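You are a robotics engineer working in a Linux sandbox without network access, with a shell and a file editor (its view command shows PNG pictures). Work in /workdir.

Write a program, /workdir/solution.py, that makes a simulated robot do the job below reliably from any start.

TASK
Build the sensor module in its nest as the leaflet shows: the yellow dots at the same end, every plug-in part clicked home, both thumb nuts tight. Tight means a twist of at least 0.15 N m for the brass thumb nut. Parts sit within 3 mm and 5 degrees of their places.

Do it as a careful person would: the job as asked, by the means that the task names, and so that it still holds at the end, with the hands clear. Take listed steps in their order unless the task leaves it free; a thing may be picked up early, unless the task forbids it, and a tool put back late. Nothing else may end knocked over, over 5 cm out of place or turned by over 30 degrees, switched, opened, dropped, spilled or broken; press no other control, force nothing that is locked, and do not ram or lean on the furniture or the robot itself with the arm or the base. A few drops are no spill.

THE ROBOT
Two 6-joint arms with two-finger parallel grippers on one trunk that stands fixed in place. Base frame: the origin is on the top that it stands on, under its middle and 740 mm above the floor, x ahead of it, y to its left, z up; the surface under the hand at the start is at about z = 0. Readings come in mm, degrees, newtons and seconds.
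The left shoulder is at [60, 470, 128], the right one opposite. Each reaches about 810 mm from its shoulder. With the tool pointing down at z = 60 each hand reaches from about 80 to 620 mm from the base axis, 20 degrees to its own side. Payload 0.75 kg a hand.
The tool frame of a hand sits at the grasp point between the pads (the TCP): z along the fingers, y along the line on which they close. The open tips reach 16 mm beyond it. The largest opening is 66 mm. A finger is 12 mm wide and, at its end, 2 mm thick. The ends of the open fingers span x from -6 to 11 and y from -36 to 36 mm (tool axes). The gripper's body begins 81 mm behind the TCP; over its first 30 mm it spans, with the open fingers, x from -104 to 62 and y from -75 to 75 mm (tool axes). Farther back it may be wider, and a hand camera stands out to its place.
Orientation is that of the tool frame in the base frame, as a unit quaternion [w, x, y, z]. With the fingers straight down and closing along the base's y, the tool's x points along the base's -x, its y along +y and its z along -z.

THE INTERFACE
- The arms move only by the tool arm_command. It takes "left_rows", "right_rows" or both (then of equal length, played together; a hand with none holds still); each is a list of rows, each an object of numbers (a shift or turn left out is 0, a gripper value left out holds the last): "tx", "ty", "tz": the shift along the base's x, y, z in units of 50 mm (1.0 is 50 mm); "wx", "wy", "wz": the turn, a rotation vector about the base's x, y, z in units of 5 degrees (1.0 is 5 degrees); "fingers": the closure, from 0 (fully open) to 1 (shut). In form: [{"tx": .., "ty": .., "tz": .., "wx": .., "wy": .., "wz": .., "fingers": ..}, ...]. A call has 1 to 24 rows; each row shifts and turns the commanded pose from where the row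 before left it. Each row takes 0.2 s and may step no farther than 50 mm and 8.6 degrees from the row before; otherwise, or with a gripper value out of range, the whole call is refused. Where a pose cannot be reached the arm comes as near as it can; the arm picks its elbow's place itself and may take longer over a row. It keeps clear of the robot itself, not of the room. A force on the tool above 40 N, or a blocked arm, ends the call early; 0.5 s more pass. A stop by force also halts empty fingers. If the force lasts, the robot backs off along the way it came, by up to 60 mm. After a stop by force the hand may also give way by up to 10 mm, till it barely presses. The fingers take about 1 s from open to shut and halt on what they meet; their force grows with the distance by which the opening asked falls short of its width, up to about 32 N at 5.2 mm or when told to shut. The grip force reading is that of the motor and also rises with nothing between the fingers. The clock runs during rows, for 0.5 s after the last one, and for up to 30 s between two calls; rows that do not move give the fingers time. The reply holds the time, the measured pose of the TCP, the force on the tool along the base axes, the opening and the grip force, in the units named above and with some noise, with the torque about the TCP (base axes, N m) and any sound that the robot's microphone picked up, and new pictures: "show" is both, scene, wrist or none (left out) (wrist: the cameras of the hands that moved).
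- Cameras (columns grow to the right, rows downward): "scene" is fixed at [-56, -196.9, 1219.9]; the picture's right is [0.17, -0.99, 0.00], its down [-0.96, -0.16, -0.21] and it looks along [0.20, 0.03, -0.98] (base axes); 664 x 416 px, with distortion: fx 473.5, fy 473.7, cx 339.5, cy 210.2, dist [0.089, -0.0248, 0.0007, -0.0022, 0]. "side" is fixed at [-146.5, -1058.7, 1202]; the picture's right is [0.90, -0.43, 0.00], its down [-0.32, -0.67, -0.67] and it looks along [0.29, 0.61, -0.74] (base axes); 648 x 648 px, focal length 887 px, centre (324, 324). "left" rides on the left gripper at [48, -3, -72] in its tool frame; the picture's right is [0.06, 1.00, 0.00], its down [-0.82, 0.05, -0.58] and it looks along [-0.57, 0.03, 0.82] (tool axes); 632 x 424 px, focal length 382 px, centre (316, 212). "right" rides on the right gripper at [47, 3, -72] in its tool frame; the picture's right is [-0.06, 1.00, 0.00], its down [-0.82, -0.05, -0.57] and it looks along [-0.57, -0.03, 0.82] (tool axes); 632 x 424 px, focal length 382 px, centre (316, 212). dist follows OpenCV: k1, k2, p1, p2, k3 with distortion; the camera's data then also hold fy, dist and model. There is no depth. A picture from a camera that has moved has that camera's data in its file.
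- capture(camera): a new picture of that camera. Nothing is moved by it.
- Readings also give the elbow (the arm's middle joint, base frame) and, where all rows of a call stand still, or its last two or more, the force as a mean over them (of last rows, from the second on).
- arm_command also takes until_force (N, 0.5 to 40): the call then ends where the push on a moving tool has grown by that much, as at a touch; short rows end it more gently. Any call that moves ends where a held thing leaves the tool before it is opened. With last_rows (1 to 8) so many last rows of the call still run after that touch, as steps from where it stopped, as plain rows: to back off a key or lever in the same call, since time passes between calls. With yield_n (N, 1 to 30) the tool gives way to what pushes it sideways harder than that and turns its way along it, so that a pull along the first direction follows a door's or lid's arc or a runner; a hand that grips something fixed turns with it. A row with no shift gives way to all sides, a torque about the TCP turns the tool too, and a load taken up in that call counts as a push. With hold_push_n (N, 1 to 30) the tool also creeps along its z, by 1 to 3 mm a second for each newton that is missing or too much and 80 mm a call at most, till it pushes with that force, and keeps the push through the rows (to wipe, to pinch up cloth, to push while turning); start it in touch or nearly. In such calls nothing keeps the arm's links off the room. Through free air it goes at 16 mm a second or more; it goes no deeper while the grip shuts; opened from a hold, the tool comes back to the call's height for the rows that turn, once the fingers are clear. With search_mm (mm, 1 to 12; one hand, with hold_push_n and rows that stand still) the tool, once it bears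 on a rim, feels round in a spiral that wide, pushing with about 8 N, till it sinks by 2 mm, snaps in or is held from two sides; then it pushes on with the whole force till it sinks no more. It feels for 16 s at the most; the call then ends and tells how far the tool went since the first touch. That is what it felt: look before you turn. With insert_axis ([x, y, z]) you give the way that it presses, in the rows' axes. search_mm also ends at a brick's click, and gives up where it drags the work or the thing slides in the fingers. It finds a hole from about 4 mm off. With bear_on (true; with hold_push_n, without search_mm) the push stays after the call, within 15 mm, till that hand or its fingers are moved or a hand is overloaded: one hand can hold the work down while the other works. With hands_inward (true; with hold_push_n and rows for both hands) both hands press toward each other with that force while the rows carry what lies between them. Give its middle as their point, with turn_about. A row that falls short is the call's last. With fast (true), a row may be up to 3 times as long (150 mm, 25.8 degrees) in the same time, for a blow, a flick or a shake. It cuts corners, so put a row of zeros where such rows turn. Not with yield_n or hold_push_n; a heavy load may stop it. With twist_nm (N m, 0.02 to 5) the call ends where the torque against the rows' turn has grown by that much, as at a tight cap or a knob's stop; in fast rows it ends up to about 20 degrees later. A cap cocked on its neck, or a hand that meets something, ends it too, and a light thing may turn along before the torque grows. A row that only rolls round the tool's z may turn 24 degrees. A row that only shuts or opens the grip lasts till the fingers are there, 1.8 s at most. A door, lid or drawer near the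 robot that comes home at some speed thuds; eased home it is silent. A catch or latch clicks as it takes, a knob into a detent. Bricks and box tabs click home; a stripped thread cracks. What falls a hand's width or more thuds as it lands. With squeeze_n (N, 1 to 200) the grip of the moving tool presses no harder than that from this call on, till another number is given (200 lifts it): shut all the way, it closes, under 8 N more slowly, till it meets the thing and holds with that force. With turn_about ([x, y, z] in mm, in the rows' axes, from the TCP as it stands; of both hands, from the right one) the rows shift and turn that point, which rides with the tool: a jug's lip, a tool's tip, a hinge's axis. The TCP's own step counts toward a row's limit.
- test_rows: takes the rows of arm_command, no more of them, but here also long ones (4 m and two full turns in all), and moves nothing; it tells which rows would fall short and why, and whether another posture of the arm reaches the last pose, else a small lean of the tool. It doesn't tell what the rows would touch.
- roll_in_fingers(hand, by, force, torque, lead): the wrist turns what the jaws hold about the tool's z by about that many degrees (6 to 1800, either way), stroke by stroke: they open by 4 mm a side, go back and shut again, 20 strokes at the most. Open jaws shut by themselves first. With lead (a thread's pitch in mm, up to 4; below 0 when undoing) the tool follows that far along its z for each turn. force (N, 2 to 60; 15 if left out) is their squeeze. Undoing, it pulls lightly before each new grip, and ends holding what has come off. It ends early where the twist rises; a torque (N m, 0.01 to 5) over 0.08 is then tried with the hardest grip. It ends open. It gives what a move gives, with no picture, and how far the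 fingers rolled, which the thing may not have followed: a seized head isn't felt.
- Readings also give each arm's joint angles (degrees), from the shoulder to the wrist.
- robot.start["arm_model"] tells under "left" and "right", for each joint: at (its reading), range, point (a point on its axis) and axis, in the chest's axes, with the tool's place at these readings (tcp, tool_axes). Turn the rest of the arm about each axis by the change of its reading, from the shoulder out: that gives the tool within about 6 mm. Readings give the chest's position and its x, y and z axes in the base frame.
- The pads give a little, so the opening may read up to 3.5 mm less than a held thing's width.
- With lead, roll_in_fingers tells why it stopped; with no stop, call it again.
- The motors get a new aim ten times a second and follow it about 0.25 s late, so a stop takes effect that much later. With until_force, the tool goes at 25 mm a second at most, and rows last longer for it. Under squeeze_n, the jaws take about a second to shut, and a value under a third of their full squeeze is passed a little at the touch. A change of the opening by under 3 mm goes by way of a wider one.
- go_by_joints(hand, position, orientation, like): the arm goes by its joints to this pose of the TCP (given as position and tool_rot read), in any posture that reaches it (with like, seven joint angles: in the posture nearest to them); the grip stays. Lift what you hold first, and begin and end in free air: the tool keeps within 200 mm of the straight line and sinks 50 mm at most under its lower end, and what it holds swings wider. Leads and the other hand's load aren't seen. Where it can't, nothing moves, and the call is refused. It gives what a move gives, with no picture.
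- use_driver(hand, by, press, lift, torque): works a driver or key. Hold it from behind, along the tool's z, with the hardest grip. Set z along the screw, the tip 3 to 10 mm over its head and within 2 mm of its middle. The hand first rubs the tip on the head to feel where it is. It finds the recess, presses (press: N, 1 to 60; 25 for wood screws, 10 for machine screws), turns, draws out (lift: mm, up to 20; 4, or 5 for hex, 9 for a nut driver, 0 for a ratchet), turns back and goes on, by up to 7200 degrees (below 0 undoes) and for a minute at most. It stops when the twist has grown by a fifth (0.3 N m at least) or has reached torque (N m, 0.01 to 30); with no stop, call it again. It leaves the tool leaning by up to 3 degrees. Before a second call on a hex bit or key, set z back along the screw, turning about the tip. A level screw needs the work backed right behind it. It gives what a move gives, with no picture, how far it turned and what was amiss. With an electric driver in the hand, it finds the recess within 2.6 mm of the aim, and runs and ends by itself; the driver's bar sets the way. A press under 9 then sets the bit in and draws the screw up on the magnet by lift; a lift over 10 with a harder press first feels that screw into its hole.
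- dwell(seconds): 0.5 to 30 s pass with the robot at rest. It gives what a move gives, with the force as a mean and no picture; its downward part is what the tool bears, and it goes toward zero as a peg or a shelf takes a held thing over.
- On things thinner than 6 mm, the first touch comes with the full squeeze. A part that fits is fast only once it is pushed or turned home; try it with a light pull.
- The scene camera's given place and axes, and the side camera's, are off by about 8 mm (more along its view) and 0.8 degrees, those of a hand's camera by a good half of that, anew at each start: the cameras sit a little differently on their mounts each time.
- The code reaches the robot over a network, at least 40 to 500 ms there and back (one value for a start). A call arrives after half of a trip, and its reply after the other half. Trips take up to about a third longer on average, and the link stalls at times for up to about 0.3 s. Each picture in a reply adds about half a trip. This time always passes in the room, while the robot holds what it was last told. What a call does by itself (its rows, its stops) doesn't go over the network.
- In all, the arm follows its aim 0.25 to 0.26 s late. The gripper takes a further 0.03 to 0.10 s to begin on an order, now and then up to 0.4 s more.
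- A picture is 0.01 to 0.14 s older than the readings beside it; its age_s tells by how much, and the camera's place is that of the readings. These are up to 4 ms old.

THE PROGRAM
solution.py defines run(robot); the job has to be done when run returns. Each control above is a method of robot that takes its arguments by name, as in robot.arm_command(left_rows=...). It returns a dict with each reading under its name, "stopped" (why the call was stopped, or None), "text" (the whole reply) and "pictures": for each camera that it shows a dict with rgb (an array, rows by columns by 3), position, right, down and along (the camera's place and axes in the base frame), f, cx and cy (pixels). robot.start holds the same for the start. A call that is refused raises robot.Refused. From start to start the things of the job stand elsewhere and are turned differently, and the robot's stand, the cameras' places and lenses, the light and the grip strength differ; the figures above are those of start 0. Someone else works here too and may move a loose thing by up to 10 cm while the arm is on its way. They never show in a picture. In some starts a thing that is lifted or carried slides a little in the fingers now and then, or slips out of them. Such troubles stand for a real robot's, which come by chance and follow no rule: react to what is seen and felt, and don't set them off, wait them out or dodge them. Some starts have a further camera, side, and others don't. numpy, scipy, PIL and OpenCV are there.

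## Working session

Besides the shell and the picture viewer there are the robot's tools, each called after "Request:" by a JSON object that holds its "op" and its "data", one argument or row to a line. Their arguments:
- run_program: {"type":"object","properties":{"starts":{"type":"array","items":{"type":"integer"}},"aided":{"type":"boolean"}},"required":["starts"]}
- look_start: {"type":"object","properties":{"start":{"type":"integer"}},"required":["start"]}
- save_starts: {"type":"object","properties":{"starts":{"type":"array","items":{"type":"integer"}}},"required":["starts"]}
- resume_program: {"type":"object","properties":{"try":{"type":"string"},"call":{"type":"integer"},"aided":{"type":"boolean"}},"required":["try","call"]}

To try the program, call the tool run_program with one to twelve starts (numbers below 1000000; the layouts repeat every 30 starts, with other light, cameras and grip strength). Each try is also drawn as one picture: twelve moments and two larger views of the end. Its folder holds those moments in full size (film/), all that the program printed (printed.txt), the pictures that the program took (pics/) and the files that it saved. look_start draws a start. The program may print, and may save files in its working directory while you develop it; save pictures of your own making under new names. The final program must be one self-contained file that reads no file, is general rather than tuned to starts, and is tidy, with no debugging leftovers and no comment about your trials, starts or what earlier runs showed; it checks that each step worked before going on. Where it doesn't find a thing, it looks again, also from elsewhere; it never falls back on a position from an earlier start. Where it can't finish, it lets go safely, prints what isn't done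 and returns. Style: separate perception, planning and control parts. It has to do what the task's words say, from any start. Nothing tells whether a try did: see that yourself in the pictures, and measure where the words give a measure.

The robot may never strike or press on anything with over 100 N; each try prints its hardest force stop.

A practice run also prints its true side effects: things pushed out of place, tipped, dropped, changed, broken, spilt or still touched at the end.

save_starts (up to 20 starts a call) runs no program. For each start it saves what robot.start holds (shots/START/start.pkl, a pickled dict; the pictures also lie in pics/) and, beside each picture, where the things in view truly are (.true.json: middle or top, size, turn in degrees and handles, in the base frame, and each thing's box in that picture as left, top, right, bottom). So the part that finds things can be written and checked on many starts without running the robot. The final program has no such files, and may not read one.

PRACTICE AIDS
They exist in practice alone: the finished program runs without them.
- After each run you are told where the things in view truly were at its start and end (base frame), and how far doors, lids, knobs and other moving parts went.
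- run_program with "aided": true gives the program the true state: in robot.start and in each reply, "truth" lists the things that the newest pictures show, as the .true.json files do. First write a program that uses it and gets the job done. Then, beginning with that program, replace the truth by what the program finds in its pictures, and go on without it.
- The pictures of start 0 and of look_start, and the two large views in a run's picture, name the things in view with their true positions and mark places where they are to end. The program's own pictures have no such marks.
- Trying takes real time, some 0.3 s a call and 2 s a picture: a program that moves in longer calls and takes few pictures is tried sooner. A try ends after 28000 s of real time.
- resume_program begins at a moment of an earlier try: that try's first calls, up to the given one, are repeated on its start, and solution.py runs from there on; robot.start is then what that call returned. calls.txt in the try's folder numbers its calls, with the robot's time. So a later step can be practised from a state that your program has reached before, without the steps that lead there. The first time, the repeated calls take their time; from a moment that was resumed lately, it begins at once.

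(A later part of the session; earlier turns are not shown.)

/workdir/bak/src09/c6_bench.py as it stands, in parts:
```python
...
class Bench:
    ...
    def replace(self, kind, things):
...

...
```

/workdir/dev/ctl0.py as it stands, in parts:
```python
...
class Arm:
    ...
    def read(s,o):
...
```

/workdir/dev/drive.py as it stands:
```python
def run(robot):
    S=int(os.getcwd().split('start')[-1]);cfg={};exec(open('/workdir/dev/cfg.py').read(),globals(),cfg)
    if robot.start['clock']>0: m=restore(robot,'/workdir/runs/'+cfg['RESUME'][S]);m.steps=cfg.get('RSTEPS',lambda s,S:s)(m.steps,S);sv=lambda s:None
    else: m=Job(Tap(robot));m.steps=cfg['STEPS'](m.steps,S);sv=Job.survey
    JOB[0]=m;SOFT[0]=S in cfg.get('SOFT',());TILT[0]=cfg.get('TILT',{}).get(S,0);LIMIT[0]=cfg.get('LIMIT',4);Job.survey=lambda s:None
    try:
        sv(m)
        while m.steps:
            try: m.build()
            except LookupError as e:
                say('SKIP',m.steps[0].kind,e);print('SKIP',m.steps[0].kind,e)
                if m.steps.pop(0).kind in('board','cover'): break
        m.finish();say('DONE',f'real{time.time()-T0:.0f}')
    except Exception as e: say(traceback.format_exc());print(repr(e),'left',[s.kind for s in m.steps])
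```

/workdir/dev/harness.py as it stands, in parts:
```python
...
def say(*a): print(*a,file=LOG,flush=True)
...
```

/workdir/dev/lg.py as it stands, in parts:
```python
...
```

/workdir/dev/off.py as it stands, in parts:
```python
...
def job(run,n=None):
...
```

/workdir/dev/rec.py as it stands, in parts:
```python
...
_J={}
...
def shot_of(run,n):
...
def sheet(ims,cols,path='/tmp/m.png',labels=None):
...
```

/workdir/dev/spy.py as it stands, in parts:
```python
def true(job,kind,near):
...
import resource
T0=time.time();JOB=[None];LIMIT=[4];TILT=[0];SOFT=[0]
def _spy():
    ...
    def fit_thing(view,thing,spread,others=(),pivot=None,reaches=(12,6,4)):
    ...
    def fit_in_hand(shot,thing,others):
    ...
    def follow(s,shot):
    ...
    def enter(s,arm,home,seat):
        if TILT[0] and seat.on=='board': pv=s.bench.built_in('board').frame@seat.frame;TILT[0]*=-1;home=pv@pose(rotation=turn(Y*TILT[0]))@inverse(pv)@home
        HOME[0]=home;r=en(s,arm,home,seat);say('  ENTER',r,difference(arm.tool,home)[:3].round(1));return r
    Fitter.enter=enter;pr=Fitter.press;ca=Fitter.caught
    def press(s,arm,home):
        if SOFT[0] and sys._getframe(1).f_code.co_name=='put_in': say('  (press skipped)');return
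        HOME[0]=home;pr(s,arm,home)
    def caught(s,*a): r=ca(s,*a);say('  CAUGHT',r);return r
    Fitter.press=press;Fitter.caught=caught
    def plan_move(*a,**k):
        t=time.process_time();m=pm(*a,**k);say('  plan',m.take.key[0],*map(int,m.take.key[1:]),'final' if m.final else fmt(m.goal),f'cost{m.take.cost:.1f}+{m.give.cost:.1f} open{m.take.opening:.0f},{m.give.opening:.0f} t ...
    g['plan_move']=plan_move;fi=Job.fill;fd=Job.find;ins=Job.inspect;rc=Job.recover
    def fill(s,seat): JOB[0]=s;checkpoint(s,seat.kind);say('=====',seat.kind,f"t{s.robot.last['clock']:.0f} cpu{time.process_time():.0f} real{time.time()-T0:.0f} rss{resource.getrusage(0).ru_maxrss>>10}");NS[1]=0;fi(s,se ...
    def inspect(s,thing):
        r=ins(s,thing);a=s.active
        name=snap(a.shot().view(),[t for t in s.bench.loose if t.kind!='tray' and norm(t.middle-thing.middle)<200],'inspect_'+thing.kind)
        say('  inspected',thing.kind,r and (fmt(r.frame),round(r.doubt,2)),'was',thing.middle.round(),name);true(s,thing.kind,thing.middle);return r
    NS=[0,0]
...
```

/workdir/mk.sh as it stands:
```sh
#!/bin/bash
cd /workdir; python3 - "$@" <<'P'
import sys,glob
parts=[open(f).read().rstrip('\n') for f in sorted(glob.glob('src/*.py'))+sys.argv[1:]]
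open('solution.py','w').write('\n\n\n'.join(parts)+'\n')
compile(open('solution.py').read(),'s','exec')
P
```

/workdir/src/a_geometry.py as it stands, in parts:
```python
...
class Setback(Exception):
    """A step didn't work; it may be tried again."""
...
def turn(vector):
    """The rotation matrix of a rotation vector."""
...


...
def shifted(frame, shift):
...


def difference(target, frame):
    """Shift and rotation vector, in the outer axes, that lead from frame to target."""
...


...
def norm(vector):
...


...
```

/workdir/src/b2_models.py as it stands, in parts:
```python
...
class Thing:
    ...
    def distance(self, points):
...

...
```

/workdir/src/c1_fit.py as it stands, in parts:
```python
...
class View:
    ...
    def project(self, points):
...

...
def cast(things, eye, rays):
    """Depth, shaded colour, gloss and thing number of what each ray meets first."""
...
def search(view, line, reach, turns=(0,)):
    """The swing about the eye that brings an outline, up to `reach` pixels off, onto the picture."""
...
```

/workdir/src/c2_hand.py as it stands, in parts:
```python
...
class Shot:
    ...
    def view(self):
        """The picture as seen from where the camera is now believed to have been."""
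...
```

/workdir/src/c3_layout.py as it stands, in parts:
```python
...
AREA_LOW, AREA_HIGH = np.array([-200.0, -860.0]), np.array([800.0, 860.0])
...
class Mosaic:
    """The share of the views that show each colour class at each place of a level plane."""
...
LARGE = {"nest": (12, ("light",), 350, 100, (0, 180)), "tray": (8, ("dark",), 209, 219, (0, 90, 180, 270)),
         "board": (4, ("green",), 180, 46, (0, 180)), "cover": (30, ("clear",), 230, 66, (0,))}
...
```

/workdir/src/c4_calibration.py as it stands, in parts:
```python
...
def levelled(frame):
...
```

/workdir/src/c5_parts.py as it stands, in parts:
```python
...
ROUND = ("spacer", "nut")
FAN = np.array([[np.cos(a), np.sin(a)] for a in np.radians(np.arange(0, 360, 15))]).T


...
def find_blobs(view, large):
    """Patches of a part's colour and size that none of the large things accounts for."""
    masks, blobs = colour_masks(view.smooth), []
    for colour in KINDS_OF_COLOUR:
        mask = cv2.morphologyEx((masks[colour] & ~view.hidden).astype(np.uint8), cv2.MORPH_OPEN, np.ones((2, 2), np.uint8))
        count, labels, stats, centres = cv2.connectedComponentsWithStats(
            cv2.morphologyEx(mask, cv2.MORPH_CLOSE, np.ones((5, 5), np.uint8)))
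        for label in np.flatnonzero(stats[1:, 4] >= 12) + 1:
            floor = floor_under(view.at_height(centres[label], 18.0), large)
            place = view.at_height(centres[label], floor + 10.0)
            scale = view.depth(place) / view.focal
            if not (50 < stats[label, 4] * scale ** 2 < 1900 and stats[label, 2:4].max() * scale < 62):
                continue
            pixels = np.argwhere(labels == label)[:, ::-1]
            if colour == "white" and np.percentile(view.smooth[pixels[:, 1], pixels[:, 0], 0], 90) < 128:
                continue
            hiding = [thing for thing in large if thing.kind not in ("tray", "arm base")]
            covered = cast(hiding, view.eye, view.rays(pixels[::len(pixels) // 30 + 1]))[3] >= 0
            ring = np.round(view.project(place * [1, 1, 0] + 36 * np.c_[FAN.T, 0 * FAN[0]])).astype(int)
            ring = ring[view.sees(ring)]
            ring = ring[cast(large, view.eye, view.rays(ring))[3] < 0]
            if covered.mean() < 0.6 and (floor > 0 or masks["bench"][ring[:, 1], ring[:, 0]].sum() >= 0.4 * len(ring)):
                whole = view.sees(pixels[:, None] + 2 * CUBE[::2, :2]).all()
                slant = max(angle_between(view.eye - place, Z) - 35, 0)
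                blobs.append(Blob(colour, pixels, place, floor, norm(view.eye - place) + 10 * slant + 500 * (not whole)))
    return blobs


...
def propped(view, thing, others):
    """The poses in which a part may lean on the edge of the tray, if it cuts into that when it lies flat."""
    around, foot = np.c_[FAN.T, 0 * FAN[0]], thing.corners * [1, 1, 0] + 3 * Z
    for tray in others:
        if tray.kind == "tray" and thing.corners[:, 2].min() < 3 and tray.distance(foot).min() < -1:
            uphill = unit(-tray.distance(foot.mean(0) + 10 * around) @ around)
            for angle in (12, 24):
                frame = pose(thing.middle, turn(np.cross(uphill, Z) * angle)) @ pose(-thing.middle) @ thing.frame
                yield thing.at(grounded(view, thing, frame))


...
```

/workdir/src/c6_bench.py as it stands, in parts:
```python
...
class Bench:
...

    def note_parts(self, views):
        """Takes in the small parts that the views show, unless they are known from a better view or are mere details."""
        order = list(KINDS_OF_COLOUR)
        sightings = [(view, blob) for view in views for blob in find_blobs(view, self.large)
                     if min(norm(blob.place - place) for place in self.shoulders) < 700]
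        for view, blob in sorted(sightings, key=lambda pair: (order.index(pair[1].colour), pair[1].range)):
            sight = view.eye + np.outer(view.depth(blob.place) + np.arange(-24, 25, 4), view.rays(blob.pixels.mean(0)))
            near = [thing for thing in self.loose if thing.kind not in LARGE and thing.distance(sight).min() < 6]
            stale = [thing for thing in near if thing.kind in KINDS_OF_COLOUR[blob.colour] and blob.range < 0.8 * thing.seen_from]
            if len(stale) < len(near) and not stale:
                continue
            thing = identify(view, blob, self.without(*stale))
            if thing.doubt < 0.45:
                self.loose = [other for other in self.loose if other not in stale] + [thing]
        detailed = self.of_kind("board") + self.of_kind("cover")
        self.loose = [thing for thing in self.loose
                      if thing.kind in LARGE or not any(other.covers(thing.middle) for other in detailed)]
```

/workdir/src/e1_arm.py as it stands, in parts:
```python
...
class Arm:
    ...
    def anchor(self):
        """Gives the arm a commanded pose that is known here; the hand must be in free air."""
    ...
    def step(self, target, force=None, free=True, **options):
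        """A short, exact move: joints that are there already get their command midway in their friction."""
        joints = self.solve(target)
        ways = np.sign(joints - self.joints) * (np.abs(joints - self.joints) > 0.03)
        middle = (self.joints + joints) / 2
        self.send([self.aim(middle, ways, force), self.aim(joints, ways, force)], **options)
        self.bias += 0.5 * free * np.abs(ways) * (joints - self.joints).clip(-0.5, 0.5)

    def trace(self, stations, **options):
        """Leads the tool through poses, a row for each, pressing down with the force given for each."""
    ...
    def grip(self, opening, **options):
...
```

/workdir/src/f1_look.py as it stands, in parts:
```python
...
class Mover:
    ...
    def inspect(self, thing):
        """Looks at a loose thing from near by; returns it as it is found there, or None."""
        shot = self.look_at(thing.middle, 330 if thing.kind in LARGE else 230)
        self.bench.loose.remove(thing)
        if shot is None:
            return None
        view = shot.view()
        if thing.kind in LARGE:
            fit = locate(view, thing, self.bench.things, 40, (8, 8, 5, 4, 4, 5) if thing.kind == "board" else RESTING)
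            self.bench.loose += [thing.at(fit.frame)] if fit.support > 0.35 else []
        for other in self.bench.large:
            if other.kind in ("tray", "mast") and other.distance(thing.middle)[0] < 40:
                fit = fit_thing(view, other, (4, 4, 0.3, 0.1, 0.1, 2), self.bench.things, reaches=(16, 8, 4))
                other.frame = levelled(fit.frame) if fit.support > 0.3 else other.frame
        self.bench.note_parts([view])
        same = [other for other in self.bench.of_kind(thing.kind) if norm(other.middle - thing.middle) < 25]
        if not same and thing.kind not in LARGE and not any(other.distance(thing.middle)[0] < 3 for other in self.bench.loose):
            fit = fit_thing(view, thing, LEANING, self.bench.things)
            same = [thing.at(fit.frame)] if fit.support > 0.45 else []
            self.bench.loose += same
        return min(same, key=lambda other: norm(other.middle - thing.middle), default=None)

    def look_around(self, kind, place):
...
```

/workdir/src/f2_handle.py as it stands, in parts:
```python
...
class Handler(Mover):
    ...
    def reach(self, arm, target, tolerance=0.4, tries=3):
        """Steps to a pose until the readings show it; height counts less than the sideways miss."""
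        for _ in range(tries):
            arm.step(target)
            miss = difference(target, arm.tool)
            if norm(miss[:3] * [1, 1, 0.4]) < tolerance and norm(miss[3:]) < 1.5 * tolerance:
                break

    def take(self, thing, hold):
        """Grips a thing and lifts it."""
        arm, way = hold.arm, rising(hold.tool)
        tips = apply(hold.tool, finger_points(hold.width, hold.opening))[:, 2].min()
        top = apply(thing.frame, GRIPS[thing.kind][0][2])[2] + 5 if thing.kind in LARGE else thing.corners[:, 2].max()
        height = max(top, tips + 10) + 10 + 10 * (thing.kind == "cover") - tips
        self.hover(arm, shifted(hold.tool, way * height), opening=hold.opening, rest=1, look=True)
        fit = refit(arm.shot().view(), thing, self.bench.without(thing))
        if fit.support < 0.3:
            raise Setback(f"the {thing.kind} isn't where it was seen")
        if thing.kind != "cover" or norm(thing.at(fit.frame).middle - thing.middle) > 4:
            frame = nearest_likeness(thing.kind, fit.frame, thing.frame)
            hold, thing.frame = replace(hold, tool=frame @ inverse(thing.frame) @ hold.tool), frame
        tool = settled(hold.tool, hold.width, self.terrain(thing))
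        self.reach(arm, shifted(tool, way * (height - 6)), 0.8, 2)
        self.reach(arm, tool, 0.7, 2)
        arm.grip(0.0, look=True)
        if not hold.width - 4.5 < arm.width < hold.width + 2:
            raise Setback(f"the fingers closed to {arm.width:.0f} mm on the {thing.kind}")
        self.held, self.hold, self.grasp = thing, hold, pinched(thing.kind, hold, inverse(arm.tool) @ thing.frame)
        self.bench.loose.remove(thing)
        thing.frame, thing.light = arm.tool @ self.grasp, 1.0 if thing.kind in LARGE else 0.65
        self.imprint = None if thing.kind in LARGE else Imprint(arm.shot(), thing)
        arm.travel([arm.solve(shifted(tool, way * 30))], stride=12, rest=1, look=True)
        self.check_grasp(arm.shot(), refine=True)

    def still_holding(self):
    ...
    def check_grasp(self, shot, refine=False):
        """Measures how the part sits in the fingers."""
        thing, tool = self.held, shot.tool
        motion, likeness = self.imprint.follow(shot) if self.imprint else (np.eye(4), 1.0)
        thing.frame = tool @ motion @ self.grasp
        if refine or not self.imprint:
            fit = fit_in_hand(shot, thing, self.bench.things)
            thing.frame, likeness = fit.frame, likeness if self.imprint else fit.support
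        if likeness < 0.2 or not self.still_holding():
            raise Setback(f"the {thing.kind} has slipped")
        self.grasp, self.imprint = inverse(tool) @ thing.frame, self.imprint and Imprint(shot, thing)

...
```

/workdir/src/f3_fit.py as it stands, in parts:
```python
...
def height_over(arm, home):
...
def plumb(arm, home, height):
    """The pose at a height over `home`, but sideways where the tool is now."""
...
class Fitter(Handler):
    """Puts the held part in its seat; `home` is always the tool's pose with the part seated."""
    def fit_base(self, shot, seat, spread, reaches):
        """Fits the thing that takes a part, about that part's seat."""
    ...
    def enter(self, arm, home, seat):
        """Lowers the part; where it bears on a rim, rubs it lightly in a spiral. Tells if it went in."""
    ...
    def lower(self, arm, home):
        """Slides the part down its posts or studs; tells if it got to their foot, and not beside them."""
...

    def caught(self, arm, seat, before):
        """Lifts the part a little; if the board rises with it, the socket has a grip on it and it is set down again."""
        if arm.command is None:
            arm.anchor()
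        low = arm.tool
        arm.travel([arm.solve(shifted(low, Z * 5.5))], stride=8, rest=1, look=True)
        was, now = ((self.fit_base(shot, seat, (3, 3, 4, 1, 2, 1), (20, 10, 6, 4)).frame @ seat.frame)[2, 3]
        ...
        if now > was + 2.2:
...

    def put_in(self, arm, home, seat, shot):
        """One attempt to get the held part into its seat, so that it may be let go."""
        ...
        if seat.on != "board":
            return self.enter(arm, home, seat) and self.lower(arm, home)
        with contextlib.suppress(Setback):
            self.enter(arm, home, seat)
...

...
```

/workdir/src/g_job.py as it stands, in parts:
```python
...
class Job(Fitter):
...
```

View /tmp/m.png

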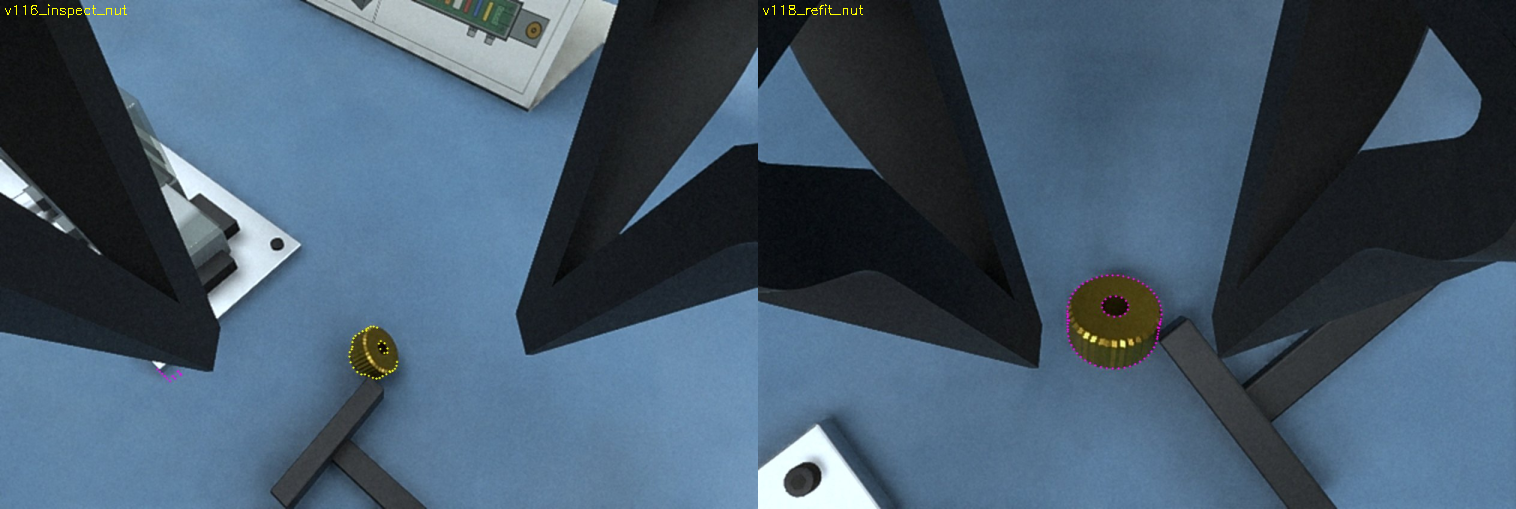

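```bash
cd /workdir && grep -n "^CUBE" src/*.py && python3 - <<'P'
f='src/c6_bench.py';s=open(f).read()
s=s.replace('''    def note_parts(self, views):''','''    def note_clutter(self, view, place):
        """Adds the dark things without a model that a near view shows round a place."""
        ground = Mosaic([view], 5)
        dark = (ground.share["dark"] > 0.5) & (np.linalg.norm(ground.points - place, axis=2) < 55)
        for shift in np.vstack([0 * Z, 7 * RING[::3]]):
            dark[dark] = cast(self.things, view.eye, ground.points[dark] + shift - view.eye)[3] < 0
        self.clutter[ndimage.binary_opening(dark, np.ones((2, 2)))] = 16

    def note_parts(self, views):''')
open(f,'w').write(s)
f='src/c5_parts.py';s=open(f).read()
s=s.replace('''FAN = np.array([[np.cos(a), np.sin(a)] for a in np.radians(np.arange(0, 360, 15))]).T
''','''RING = np.array([turn(Z * angle)[:, 0] for angle in range(0, 360, 15)])
FAN = RING[:, :2].T
''')
s=s.replace('''    around, foot = np.c_[FAN.T, 0 * FAN[0]], thing.corners * [1, 1, 0] + 3 * Z
''','''    foot = thing.corners * [1, 1, 0] + 3 * Z
''').replace('10 * around) @ around','10 * RING) @ RING').replace('np.c_[FAN.T, 0 * FAN[0]]','RING')
open(f,'w').write(s)
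f='src/f1_look.py';s=open(f).read()
s=s.replace('''            self.bench.loose += same
        return min(''','''            self.bench.loose += same
        self.bench.note_clutter(view, thing.middle)
        return min(''')
open(f,'w').write(s)
P
grep -n "FAN.T" src/*.py
cat > dev/t88.py <<'P'
from rec import *
from rec import _J
ims=[];lab=[];tot=0
for run in sys.argv[1:]:
    L=open(f'/workdir/runs/{run}/log.txt').read().split('\n');n=ck=0
    for i,l in enumerate(L):
        if l.startswith('#'): n=int(l.split()[0][1:])
        if l.startswith('CHECKPOINT'): ck=int(l.split()[1])
        if l.startswith('  inspected'):
            kind=re.match(r'  inspected (.*?) (\(|None)',l)[1];was=np.array([float(x) for x in l.split('was [')[1].split(']')[0].split()])
            m=job(run,ck);_J[run]=m;s=shot_of(run,n);v=s.view();B=m.bench
            if kind not in LARGE: B.loose=[t for t in B.loose if not(t.kind==kind and norm(t.middle-was)<15)]
            for o in B.large:
                if o.kind in('tray','mast') and o.distance(was)[0]<40:
                    f=fit_thing(v,o,(4,4,.3,.1,.1,2),B.things,reaches=(16,8,4));o.frame=levelled(f.frame) if f.support>.3 else o.frame
            if kind not in LARGE: B.note_parts([v])
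            c=B.clutter.copy();t0=time.time();B.note_clutter(v,was);new=np.argwhere(B.clutter!=c);tot+=1
            if len(new):
                P=np.c_[new*4+AREA_LOW,5+0*new[:,0]];print(run,n,kind,len(new),'nearest',np.linalg.norm(P-was,axis=1).min().round(),f'{time.time()-t0:.2f}s')
                im=np.ascontiguousarray(v.rgb.clip(0,255).astype(np.uint8)[...,::-1])
                for u,w in v.project(P): cv2.circle(im,(int(u),int(w)),1,(0,0,255),-1)
                u,w=v.project(was).astype(int);im=np.pad(im,((110,110),(110,110),(0,0)))[w:w+220,u:u+220][::-1,::-1];ims.append(np.ascontiguousarray(im));lab.append(f'{run[4:]} {n}')
print(tot);sheet(ims[:42],7,labels=lab)
P
cd dev; time python3 t88.py 034_start41 034_start45 034_start46 034_start37 034_start44 034_start53 034_start54 034_start48 031_start43 031_start50 2>&1 | tail -50
```

```text
src/b1_solid.py:6:CUBE = np.array(list(itertools.product((-1, 1), repeat=3)), float)
034_start41 106 board 39 nearest 32.0 0.04s
034_start41 441 nut 38 nearest 19.0 0.03s
034_start45 121 board 6 nearest 33.0 0.04s
034_start45 145 board 72 nearest 12.0 0.06s
034_start45 159 board 43 nearest 11.0 0.05s
034_start45 163 board 25 nearest 25.0 0.04s
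034_start37 76 spacer 239 nearest 5.0 0.08s
034_start37 80 spacer 294 nearest 2.0 0.08s
034_start44 90 board 18 nearest 38.0 0.04s
034_start48 90 board 20 nearest 38.0 0.04s
182
real	0m33.624s
user	0m33.704s
sys	0m0.500s
```

View /tmp/m.png

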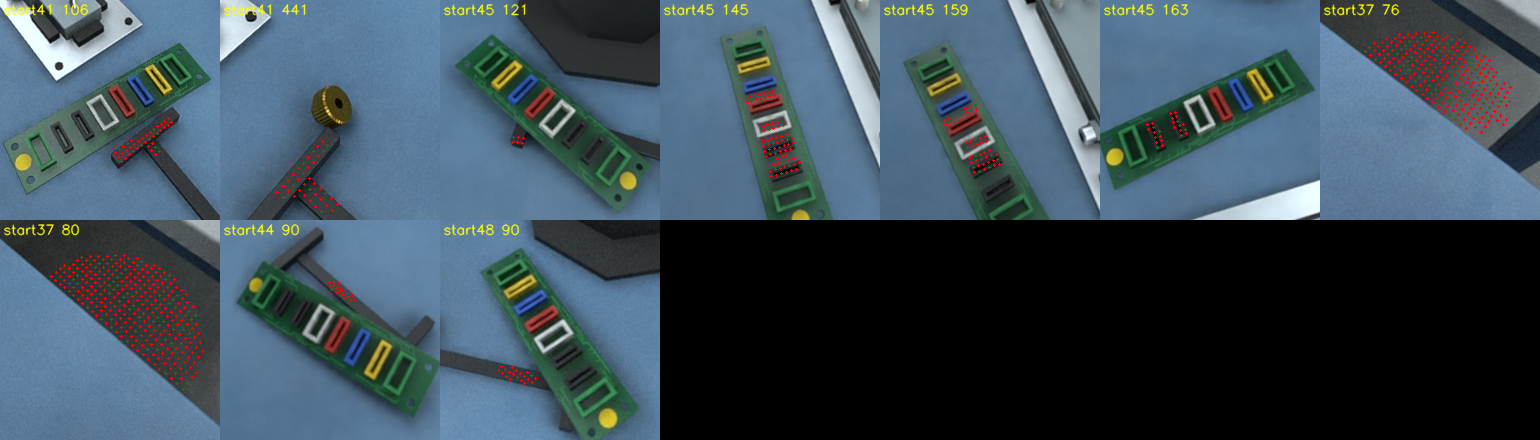

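```bash
cd /workdir && python3 - <<'P'
f='src/c6_bench.py';s=open(f).read()
s=s.replace('''        for shift in np.vstack([0 * Z, 7 * RING[::3]]):
            dark[dark] = cast(self.things, view.eye, ground.points[dark] + shift - view.eye)[3] < 0
''','''        for (things, margin), way in itertools.product(((self.things, 1), (self.large, 7)), RING[::4]):
            dark[dark] = cast(things, view.eye, ground.points[dark] + margin * way - view.eye)[3] < 0
''')
open(f,'w').write(s)
f='src/f1_look.py';s=open(f).read()
s=s.replace('''        self.bench.note_clutter(view, thing.middle)
''','''        if same and thing.kind not in LARGE:
            self.bench.note_clutter(view, thing.middle)
''')
open(f,'w').write(s)
P
cd dev; sed -i "s/^            c=B.clutter.copy()/            if kind in LARGE or 'None' in l: continue\n            c=B.clutter.copy()/" t88.py; time python3 t88.py $(cd ../runs; ls -d 034_* 031_* 030_start{13,20,26,16,17,21,28,5,6,7}) 2>&1 | tail -50
```

```text
034_start41 441 nut 42 nearest 12.0 0.03s
384
real	1m21.350s
user	1m21.304s
sys	0m1.174s
```

```bash
cd /workdir && grep -n "CAUGHT" runs/034_start38/log.txt; python3 - <<'P'
import subprocess
L=subprocess.run("python3 dev/lg.py 034_start38 '===== red' 400",shell=True,capture_output=True,text=True).stdout.split('\n')
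idx=[i for i,l in enumerate(L) if l.startswith('CAUGHT')]
for i in idx[:7]:
    print('\n'.join(l[:130] for l in L[i-8:i+5] if not l.startswith(('follow','(press','fit sight','TRUE'))));print()
P
```

```text
281:  CAUGHT True
326:  CAUGHT True
373:  CAUGHT True
417:  CAUGHT False
634:  CAUGHT False
651:  CAUGHT False
668:  CAUGHT False
681:  CAUGHT False
698:  CAUGHT False
713:  CAUGHT False
730:  CAUGHT False
781:  CAUGHT False
#136 t287.2 l r4 [268.1 -16.9 86.2] w 27.2 F [3. -8. 11.] m0.7 -0.6 3.9
#137 t291.9 l r20 [268. -18. 85.5] w 27.2 F [4. -6. 12.] m0.6 -1.7 3.2
ENTER True [0.6 -1.7 3.2]
#138 t293.7 l r6 [267.4 -17.3 90.9] w 27.2 F [-2. 6. -9.]
fit rise board sup0.58 n495 [1. -0.6 0.5 -0.2 -0.3 -0.1] v036
fit rise board sup0.53 n553 [0.5 -0.3 6.2 -2.7 0.3 -0.3] v037
#139 t295.0 l r2 [267.9 -17.9 83.] w 27.2 F [5. -9. 9.] heard: snap m0.4 -1.6 0.7
CAUGHT True
#140 t296.0 l r1 [268.1 -17.6 82.6] w 42.2 F [-0. 2. 4.]
#141 t297.9 l r6 [267.4 -16.7 109.1] w 42.2 F [-1. 2. -8.]
fit lean_in_socket red card sup0.47 n153 [0.2 0.1 0.2 -0.1 1.3 -0.4] v039

#153 t325.0 l r2 [267.6 -35.2 88.1] w 27.2 F [-5. 11. -1.] m-0.6 0.8 -2.7
#154 t326.4 l r4 [268. -36.4 84.5] w 27.2 F [6. -15. 12.] m-0.2 -0.4 2.2
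ENTER True [-0.2 -0.4 2.2]
#155 t328.2 l r6 [268.2 -35.1 91.5] w 27.2 F [-1. 4. -8.]
fit rise board sup0.54 n533 [1.5 -0.6 1.2 0.9 0.1 -0.] v045
fit rise board sup0.47 n618 [1.4 -0.1 8.7 -2.8 0.2 -0.1] v046
#156 t329.7 l r2 [267.6 -34.9 82.1] w 27.2 F [6. -15. 10.] heard: snap m-0.6 1.1 -0.1
CAUGHT True
#157 t330.7 l r1 [267.4 -34.4 81.5] w 42.2 F [3. -8. 6.]
#158 t332.7 l r6 [267.8 -34. 109.1] w 42.2 F [-1. 1. -8.]
fit lean_in_socket blue card sup0.52 n158 [-0. 0. 0.1 -0.2 -0.6 -0.3] v048

#171 t358.6 l r2 [268.5 -44.1 89.5] w 27.2 F [-9. 22. -4.] m-0.0 1.1 -1.9
#172 t360.1 l r4 [269. -45.5 86.1] w 27.2 F [3. -7. 10.] m0.4 -0.3 3.2
ENTER True [0.4 -0.3 3.2]
#173 t361.9 l r6 [268.2 -43.8 88.2] w 27.2 F [1. -2. -8.]
fit rise board sup0.46 n908 [0.7 -0.9 1.3 -0.8 0.7 -0.1] v054
fit rise board sup0.43 n1017 [0.2 -0. 3.5 -1.6 0.9 -0.1] v055
#174 t363.6 l r2 [267.8 -43.8 82.8] w 27.2 F [8. -19. 8.] heard: snap m-0.9 1.5 -0.1
CAUGHT True
#175 t364.6 l r1 [267.6 -42.7 80.6] w 42.2 F [1. -3. 2.]
#176 t366.5 l r6 [266.8 -40. 105.5] w 42.2 F [-2. 2. -8.]
fit lean_in_socket yellow card sup0.52 n154 [0. 0.1 0.2 0.2 -1.8 -0.3] v057

#188 t392.8 l r2 [269.3 9.8 90.9] w 26.9 F [10. -17. -2.] m-0.1 -0.0 -0.9
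#189 t394.2 l r4 [269.2 9.7 87.9] w 26.9 F [-0. 0. 9.] m-0.3 -0.2 4.6
#190 t398.9 l r20 [270.2 10.1 86.5] w 26.9 F [2. 1. 8.] m0.6 0.2 3.2
ENTER True [0.6 0.2 3.2]
#191 t400.5 l r5 [269.5 10.4 87.5] w 26.9 F [0. -3. -12.]
fit rise board sup0.40 n348 [-0. 0.8 0.5 0.5 0.5 -0.] v062
fit rise board sup0.30 n550 [0.1 2.1 2.3 0.1 0.3 -0.2] v063
CAUGHT False
#192 t402.3 l r3 [268.9 9.3 98.8] w 26.9 F [1. -6. -12.]
SETBACK the place of the relay isn't seen

#293 t641.9 l r2 [273.1 63.7 80.5] w 25.0 F [4. -1. 5.] m0.1 0.1 -0.6
#294 t643.3 l r4 [273. 63.4 72.9] w 25.0 F [4. -2. 6.] m-0.3 -0.3 0.4
ENTER True [-0.3 -0.3 0.4]
#295 t644.7 l r4 [271.3 63.8 76.6] w 25.0 F [0. -4. -7.]
fit rise board sup0.21 n512 [-2.7 0.6 0.9 -0.3 -0.7 -0.] v089
fit rise board sup0.23 n489 [-3.7 1.1 1. -0.3 -1. 0.6] v090
CAUGHT False
#296 t646.3 l r3 [270.3 65.9 88.1] w 25.0 F [-1. 2. -9.]
#297 t647.9 l r2 [273. 63.2 82.9] w 25.0 F [1. 3. 5.] m0.8 -0.8 1.7

#298 t649.0 l r2 [272.8 63.6 80.8] w 25.0 F [-4. 5. 2.] m0.6 -0.4 -0.4
#299 t650.0 l r2 [271. 64.6 80.6] w 25.0 F [4. -5. -5.] m-1.1 0.9 -0.6
#300 t651.4 l r4 [272.9 63.5 73.7] w 25.0 F [3. -3. 7.] m0.5 -0.6 1.2
ENTER True [0.5 -0.6 1.2]
#301 t653.0 l r5 [272.7 64.5 79.2] w 25.0 F [3. -6. -7.]
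fit rise board sup0.23 n463 [-3.5 0.9 0.8 -0.5 -0.7 0.3] v092
fit rise board sup0.23 n482 [-4.2 2.7 1.3 -0.1 -0.8 0.3] v093
CAUGHT False
#302 t654.6 l r3 [271.6 66.9 87.8] w 25.0 F [-2. 0. -10.]
#303 t656.3 l r2 [272.6 63.8 84.3] w 25.0 F [-0. 4. 4.] m0.8 -0.3 2.9

#304 t657.6 l r2 [270.8 65.2 79.1] w 25.0 F [-9. 8. 2.] m-1.0 1.3 -2.3
#305 t658.6 l r2 [271.8 64.2 80.4] w 25.0 F [2. -1. -8.] m0.0 0.2 -1.0
#306 t660.0 l r4 [271.2 64.1 73.6] w 25.0 F [2. -2. 6.] m-0.9 -0.1 0.8
ENTER True [-0.9 -0.1 0.9]
#307 t661.4 l r4 [270.7 64.5 77.6] w 25.0 F [2. -3. -8.]
fit rise board sup0.22 n473 [-3.9 2.5 1.2 -0.4 -1.1 0.3] v095
fit rise board sup0.22 n487 [-4.6 3.1 1.4 -0.2 -0.8 0.5] v096
CAUGHT False
#308 t663.0 l r3 [269.6 66.5 88.4] w 25.0 F [-2. 0. -8.]
#309 t664.6 l r2 [270.9 67.5 81.5] w 25.0 F [2. -3. 6.] m-0.3 0.0 -0.0
```

```bash
cd /workdir && python3 - <<'P'
f='src/f2_handle.py';s=open(f).read()
s=s.replace('''        """Steps to a pose until the readings show it; height counts less than the sideways miss."""
        for _ in range(tries):
            arm.step(target)
            miss = difference(target, arm.tool)
            if norm(miss[:3] * [1, 1, 0.4]) < tolerance and norm(miss[3:]) < 1.5 * tolerance:
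                break
''','''        """Steps to a pose, so many times, and a few more while the miss is wide; tells if the way down was free."""
        for attempt in range(1, tries + 4):
            arm.step(target)
            miss = difference(target, arm.tool)
            if attempt > 1 and miss[2] < -3.5:
                return False
            if max(norm(miss[:3] * [1, 1, 0.4]), norm(miss[3:]) / 1.5) < tolerance * (1 if attempt < tries else 2.5):
                break
        return True
''')
s=s.replace('''        self.reach(arm, tool, 0.7, 2)
        arm.grip(0.0, look=True)
''','''        if not self.reach(arm, tool, 0.7, 2):
            raise Setback(f"the fingers don't get down to the {thing.kind}")
        arm.grip(0.0, look=True)
''')
s=s.replace('''            thing.frame, likeness = fit.frame, likeness if self.imprint else fit.support
        if likeness < 0.2 or not self.still_holding():
''','''            thing.frame, likeness = fit.frame, min(likeness, fit.support + 0.08 * bool(self.imprint))
        if likeness < 0.2 or not self.still_holding():
''')
open(f,'w').write(s)
f='src/e1_arm.py';s=open(f).read()
s=s.replace(".clip(-0.5, 0.5)",".clip(-0.8, 0.8)")
open(f,'w').write(s)
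f='src/f3_fit.py';s=open(f).read()
old=s[s.index('    def caught('):s.index('    def put_in(')]
s=s.replace(old,'''    def sits(self, arm, home):
        """Whether a small part is in its seat also by the picture, as it may have given way in the fingers."""
        miss = difference(arm.tool @ self.imprint.follow(arm.shot())[0] @ self.grasp, home @ self.grasp)
        return norm(miss[:2]) < 4.3 and miss[2] < 4.6 and norm(miss[3:]) < 15

    def caught(self, arm, seat, before):
        """Lifts the part a little; if the board comes with it, the socket has a grip on it and it is set down again."""
        if arm.command is None:
            arm.anchor()
        low = arm.tool
        for height in (3.5, 4.5, 5, 5):
            arm.step(plumb(arm, low, height))
            if height_over(arm, low) > 3.5:
                break
        was, now = ((self.fit_base(shot, seat, (3, 3, 4, 1, 2, 1), (20, 10, 6, 4)).frame @ seat.frame)[2, 3]
                    for shot in (before, arm.shot()))
        if height_over(arm, low) - (now - was) > max(height_over(arm, low), 3.5) / 2:
            return False
        arm.trace([(plumb(arm, low, 2), 0), (plumb(arm, low, -0.5), 0)])
        return True

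''')
s=s.replace('''            return self.enter(arm, home, seat) and self.lower(arm, home)
''','''            return self.enter(arm, home, seat) and self.lower(arm, home) and (seat.kind in LARGE or self.sits(arm, home))
''')
open(f,'w').write(s)
P
cat > dev/t89.py <<'P'
import re,glob
for f in sorted(glob.glob('/workdir/runs/0[23][0-9]_start*/log.txt')):
    run=f.split('/')[3]
    if int(run[:3])<25: continue
    L=open(f).read().split('\n')
    for i,l in enumerate(L):
        if l.startswith('SETBACK') and re.search('slipped|left the|shifted|sit right|closed to',l):
            call=[k for k in L[:i] if k.startswith('#')][-1];T=next((k for k in L[i:i+25] if 'TRUE' in k),'')
            print(run,l[8:50],'|',re.search(r'\[.*?\] w [\d.]+',call)[0],'|',T[7:45])
P
python3 dev/t89.py
```

```text
025_start10 the left arm stopped: stopped in row 8 (le | [472.5 172.7 131. ] w 0.0 | [501.0, 208.0, 8.0] tilt 0 yaw 101.0 [
025_start14 the yellow card has shifted too far in the | [266.5  65.2  84.9] w 27.3 | [106.0, 91.0, 16.0] tilt 0 yaw 61.0 [0
025_start2 the left arm stopped: stopped in row 19 (l | [283.7  -9.6 121.9] w 0.0 | [254.0, -18.0, 35.0] tilt 0 yaw 145.0 
025_start2 the board has shifted too far in the finge | [268.  -83.5  79.1] w 27.5 | [104.0, -85.0, 5.0] tilt 0 yaw 30.0 [0
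027_start17 the spacer doesn't sit right | [300.4 -14.8  80.7] w 19.1 | [313.0, -13.0, 12.0] tilt 90 yaw -88.0
027_start19 the spacer doesn't sit right | [257.5 -84.4  76.4] w 25.9 | [391.0, 150.0, 7.0] tilt 0 yaw -68.0 [
027_start19 the nut has shifted too far in the fingers | [ 271.4 -133.6   78.3] w 22.8 | [104.0, -87.0, 8.0] tilt 0 yaw 94.0 [0
027_start22 the right arm stopped: stopped in row 22 ( | [ 266.7 -241.1   55.6] w 20.7 | 
027_start22 the right arm stopped: stopped in row 21 ( | [ 268.9 -236.5   54.6] w 22.9 | 
029_start1 the right arm stopped: stopped in row 7 (r | [305.3 -45.4 121.6] w 0.0 | [364.0, -74.0, 8.0] tilt 0 yaw 108.0 [
029_start1 the left arm stopped: stopped in row 10 (l | [213.4 -23.3  65.7] w 0.0 | 
029_start13 the right arm stopped: stopped in row 22 ( | [271.6 -45.2  59.1] w 20.5 | 
029_start20 the spacer doesn't sit right | [ 206.6 -229.2   73.5] w 25.6 | [208.0, -226.0, 35.0] tilt 0 yaw -119.
029_start20 the right arm stopped: stopped in row 22 ( | [ 214.5 -287.6   58.2] w 21.0 | 
029_start29 the board has slipped | [ 398.7 -248.8   49.6] w 2.2 | [397.0, -241.0, 5.0] tilt 0 yaw 77.0 [
029_start29 the board has slipped | [ 393.6 -258.2   50. ] w 15.6 | [397.0, -245.0, 5.0] tilt 0 yaw 78.0 [
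029_start3 the spacer doesn't sit right | [ 207.4 -136.    75.4] w 25.7 | [208.0, -141.0, 35.0] tilt 0 yaw -23.0
030_start16 the left arm stopped: stopped in row 22 (l | [277.  140.2  55.1] w 22.5 | 
030_start17 the yellow card has shifted too far in the | [ 268.4 -157.7   89.1] w 26.8 | [80.0, -90.0, 4.0] tilt 90 yaw 169.0 [
030_start17 the right arm stopped: stopped in row 22 ( | [ 266.7 -237.5   57.3] w 23.1 | 
030_start20 the fuse has shifted too far in the finger | [221.3 -95.2  93. ] w 24.8 | [127.0, 42.0, 5.0] tilt 90 yaw 30.0 [0
030_start28 the right arm stopped: stopped in row 8 (r | [ 270.9 -286.8  127.5] w 0.0 | [253.0, -381.0, 15.0] tilt 15 yaw -2.0
030_start5 the nut has shifted too far in the fingers | [ 276.7 -124.4   74. ] w 22.8 | [82.0, -89.0, 8.0] tilt 0 yaw -148.0 [
030_start7 the left arm stopped: stopped in row 8 (le | [444.7 380.9 124.2] w 0.0 | [456.0, 465.0, 8.0] tilt 180 yaw 50.0 
031_start37 the fingers closed to 0 mm on the board | [ 111.4 -216.9   24.9] w 0.0 | [107.0, -205.0, 5.0] tilt 0 yaw 100.0 
031_start47 the left arm stopped: stopped in row 22 (l | [283.2  50.9  53.4] w 23.9 | 
031_start50 the right arm stopped: stopped in row 22 ( | [ 217.  -288.3   57.5] w 21.1 | 
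034_start37 the left arm stopped: stopped in row 22 (l | [271.7 237.   55.4] w 21.0 | 
034_start41 the nut doesn't sit right | [ 217.9 -189.9   81. ] w 38.4 | [242.0, -302.0, 11.0] tilt 44 yaw -22.
034_start41 the nut doesn't sit right | [ 215.2 -192.3   85.4] w 38.4 | [203.0, -163.0, 47.0] tilt 134 yaw -11
034_start45 the board has slipped | [145.9 -83.9  43.8] w 0.0 | [148.0, -88.0, 5.0] tilt 0 yaw 92.0 [0
034_start45 the right arm stopped: stopped in row 8 (r | [163.7 -83.7 113.9] w 0.0 | [146.0, -102.0, 5.0] tilt 0 yaw 101.0 
034_start48 the nut has slipped | [91.5 74.2 49.6] w 0.0 | [78.0, 85.0, 8.0] tilt 0 yaw -159.0 [0
```

```bash
cd /workdir && python3 - <<'P'
f='src/f2_handle.py';s=open(f).read()
old=s[s.index('        thing.frame = tool @ motion @ self.grasp\n'):s.index('            raise Setback(f"the {thing.kind} has slipped")')]
s=s.replace(old,'''        thing.frame, seen = tool @ motion @ self.grasp, likeness > 0.2
        if refine or not self.imprint:
            fit = fit_in_hand(shot, thing, self.bench.things)
            thing.frame, seen = fit.frame, seen and fit.support > (0.12 if self.imprint else 0.2)
        if not seen or not self.still_holding():
''')
open(f,'w').write(s)
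f='dev/spy.py';s=open(f).read()
s=s.replace("    Fitter.press=press;Fitter.caught=caught\n","""    Fitter.press=press;Fitter.caught=caught;si=Fitter.sits;pi=Fitter.put_in;rng=np.random.default_rng()
    def sits(s,arm,home):
        r=si(s,arm,home);say('  SITS',r,s.held.kind,s.robot.n,'seat',(home@s.grasp)[:3,3].round(1));true(s,s.held.kind,(home@s.grasp)[:3,3]);return r
    def put_in(s,arm,home,seat,shot):
        if ASIDE[0] and seat.kind in ROUND and getattr(seat,'tried',0)<ASIDE[0]:
            seat.tried=getattr(seat,'tried',0)+1;d=rng.uniform(3,5.5)*turn(Z*rng.uniform(0,360))[:,0];say('  INJECT',d.round(1));home=shifted(home,d)
        return pi(s,arm,home,seat,shot)
    Fitter.sits=sits;Fitter.put_in=put_in
""").replace("SOFT=[0]","SOFT=[0];ASIDE=[0]")
open(f,'w').write(s)
f='dev/drive.py';s=open(f).read()
s=s.replace("JOB[0]=m;","JOB[0]=m;ASIDE[0]=cfg.get('ASIDE',0)\n    if cfg.get('LOOSE'): Job.fasten=lambda s,seat:None\n    ")
open(f,'w').write(s)
P
cat > dev/cfg.py <<'P'
RESUME={}
STEPS=lambda s,S:[x for x in s if x.kind in('spacer','cover','nut')]
LIMIT=9
ASIDE=2
LOOSE=1
P
cat dev/drive.py | head -8; ./mk.sh dev/harness.py dev/spy.py dev/drive.py
```

```text
def run(robot):
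    S=int(os.getcwd().split('start')[-1]);cfg={};exec(open('/workdir/dev/cfg.py').read(),globals(),cfg)
    if robot.start['clock']>0: m=restore(robot,'/workdir/runs/'+cfg['RESUME'][S]);m.steps=cfg.get('RSTEPS',lambda s,S:s)(m.steps,S);sv=lambda s:None
    else: m=Job(Tap(robot));m.steps=cfg['STEPS'](m.steps,S);sv=Job.survey
    JOB[0]=m;ASIDE[0]=cfg.get('ASIDE',0)
    if cfg.get('LOOSE'): Job.fasten=lambda s,seat:None
    SOFT[0]=S in cfg.get('SOFT',());TILT[0]=cfg.get('TILT',{}).get(S,0);LIMIT[0]=cfg.get('LIMIT',4);Job.survey=lambda s:None
    try:
```

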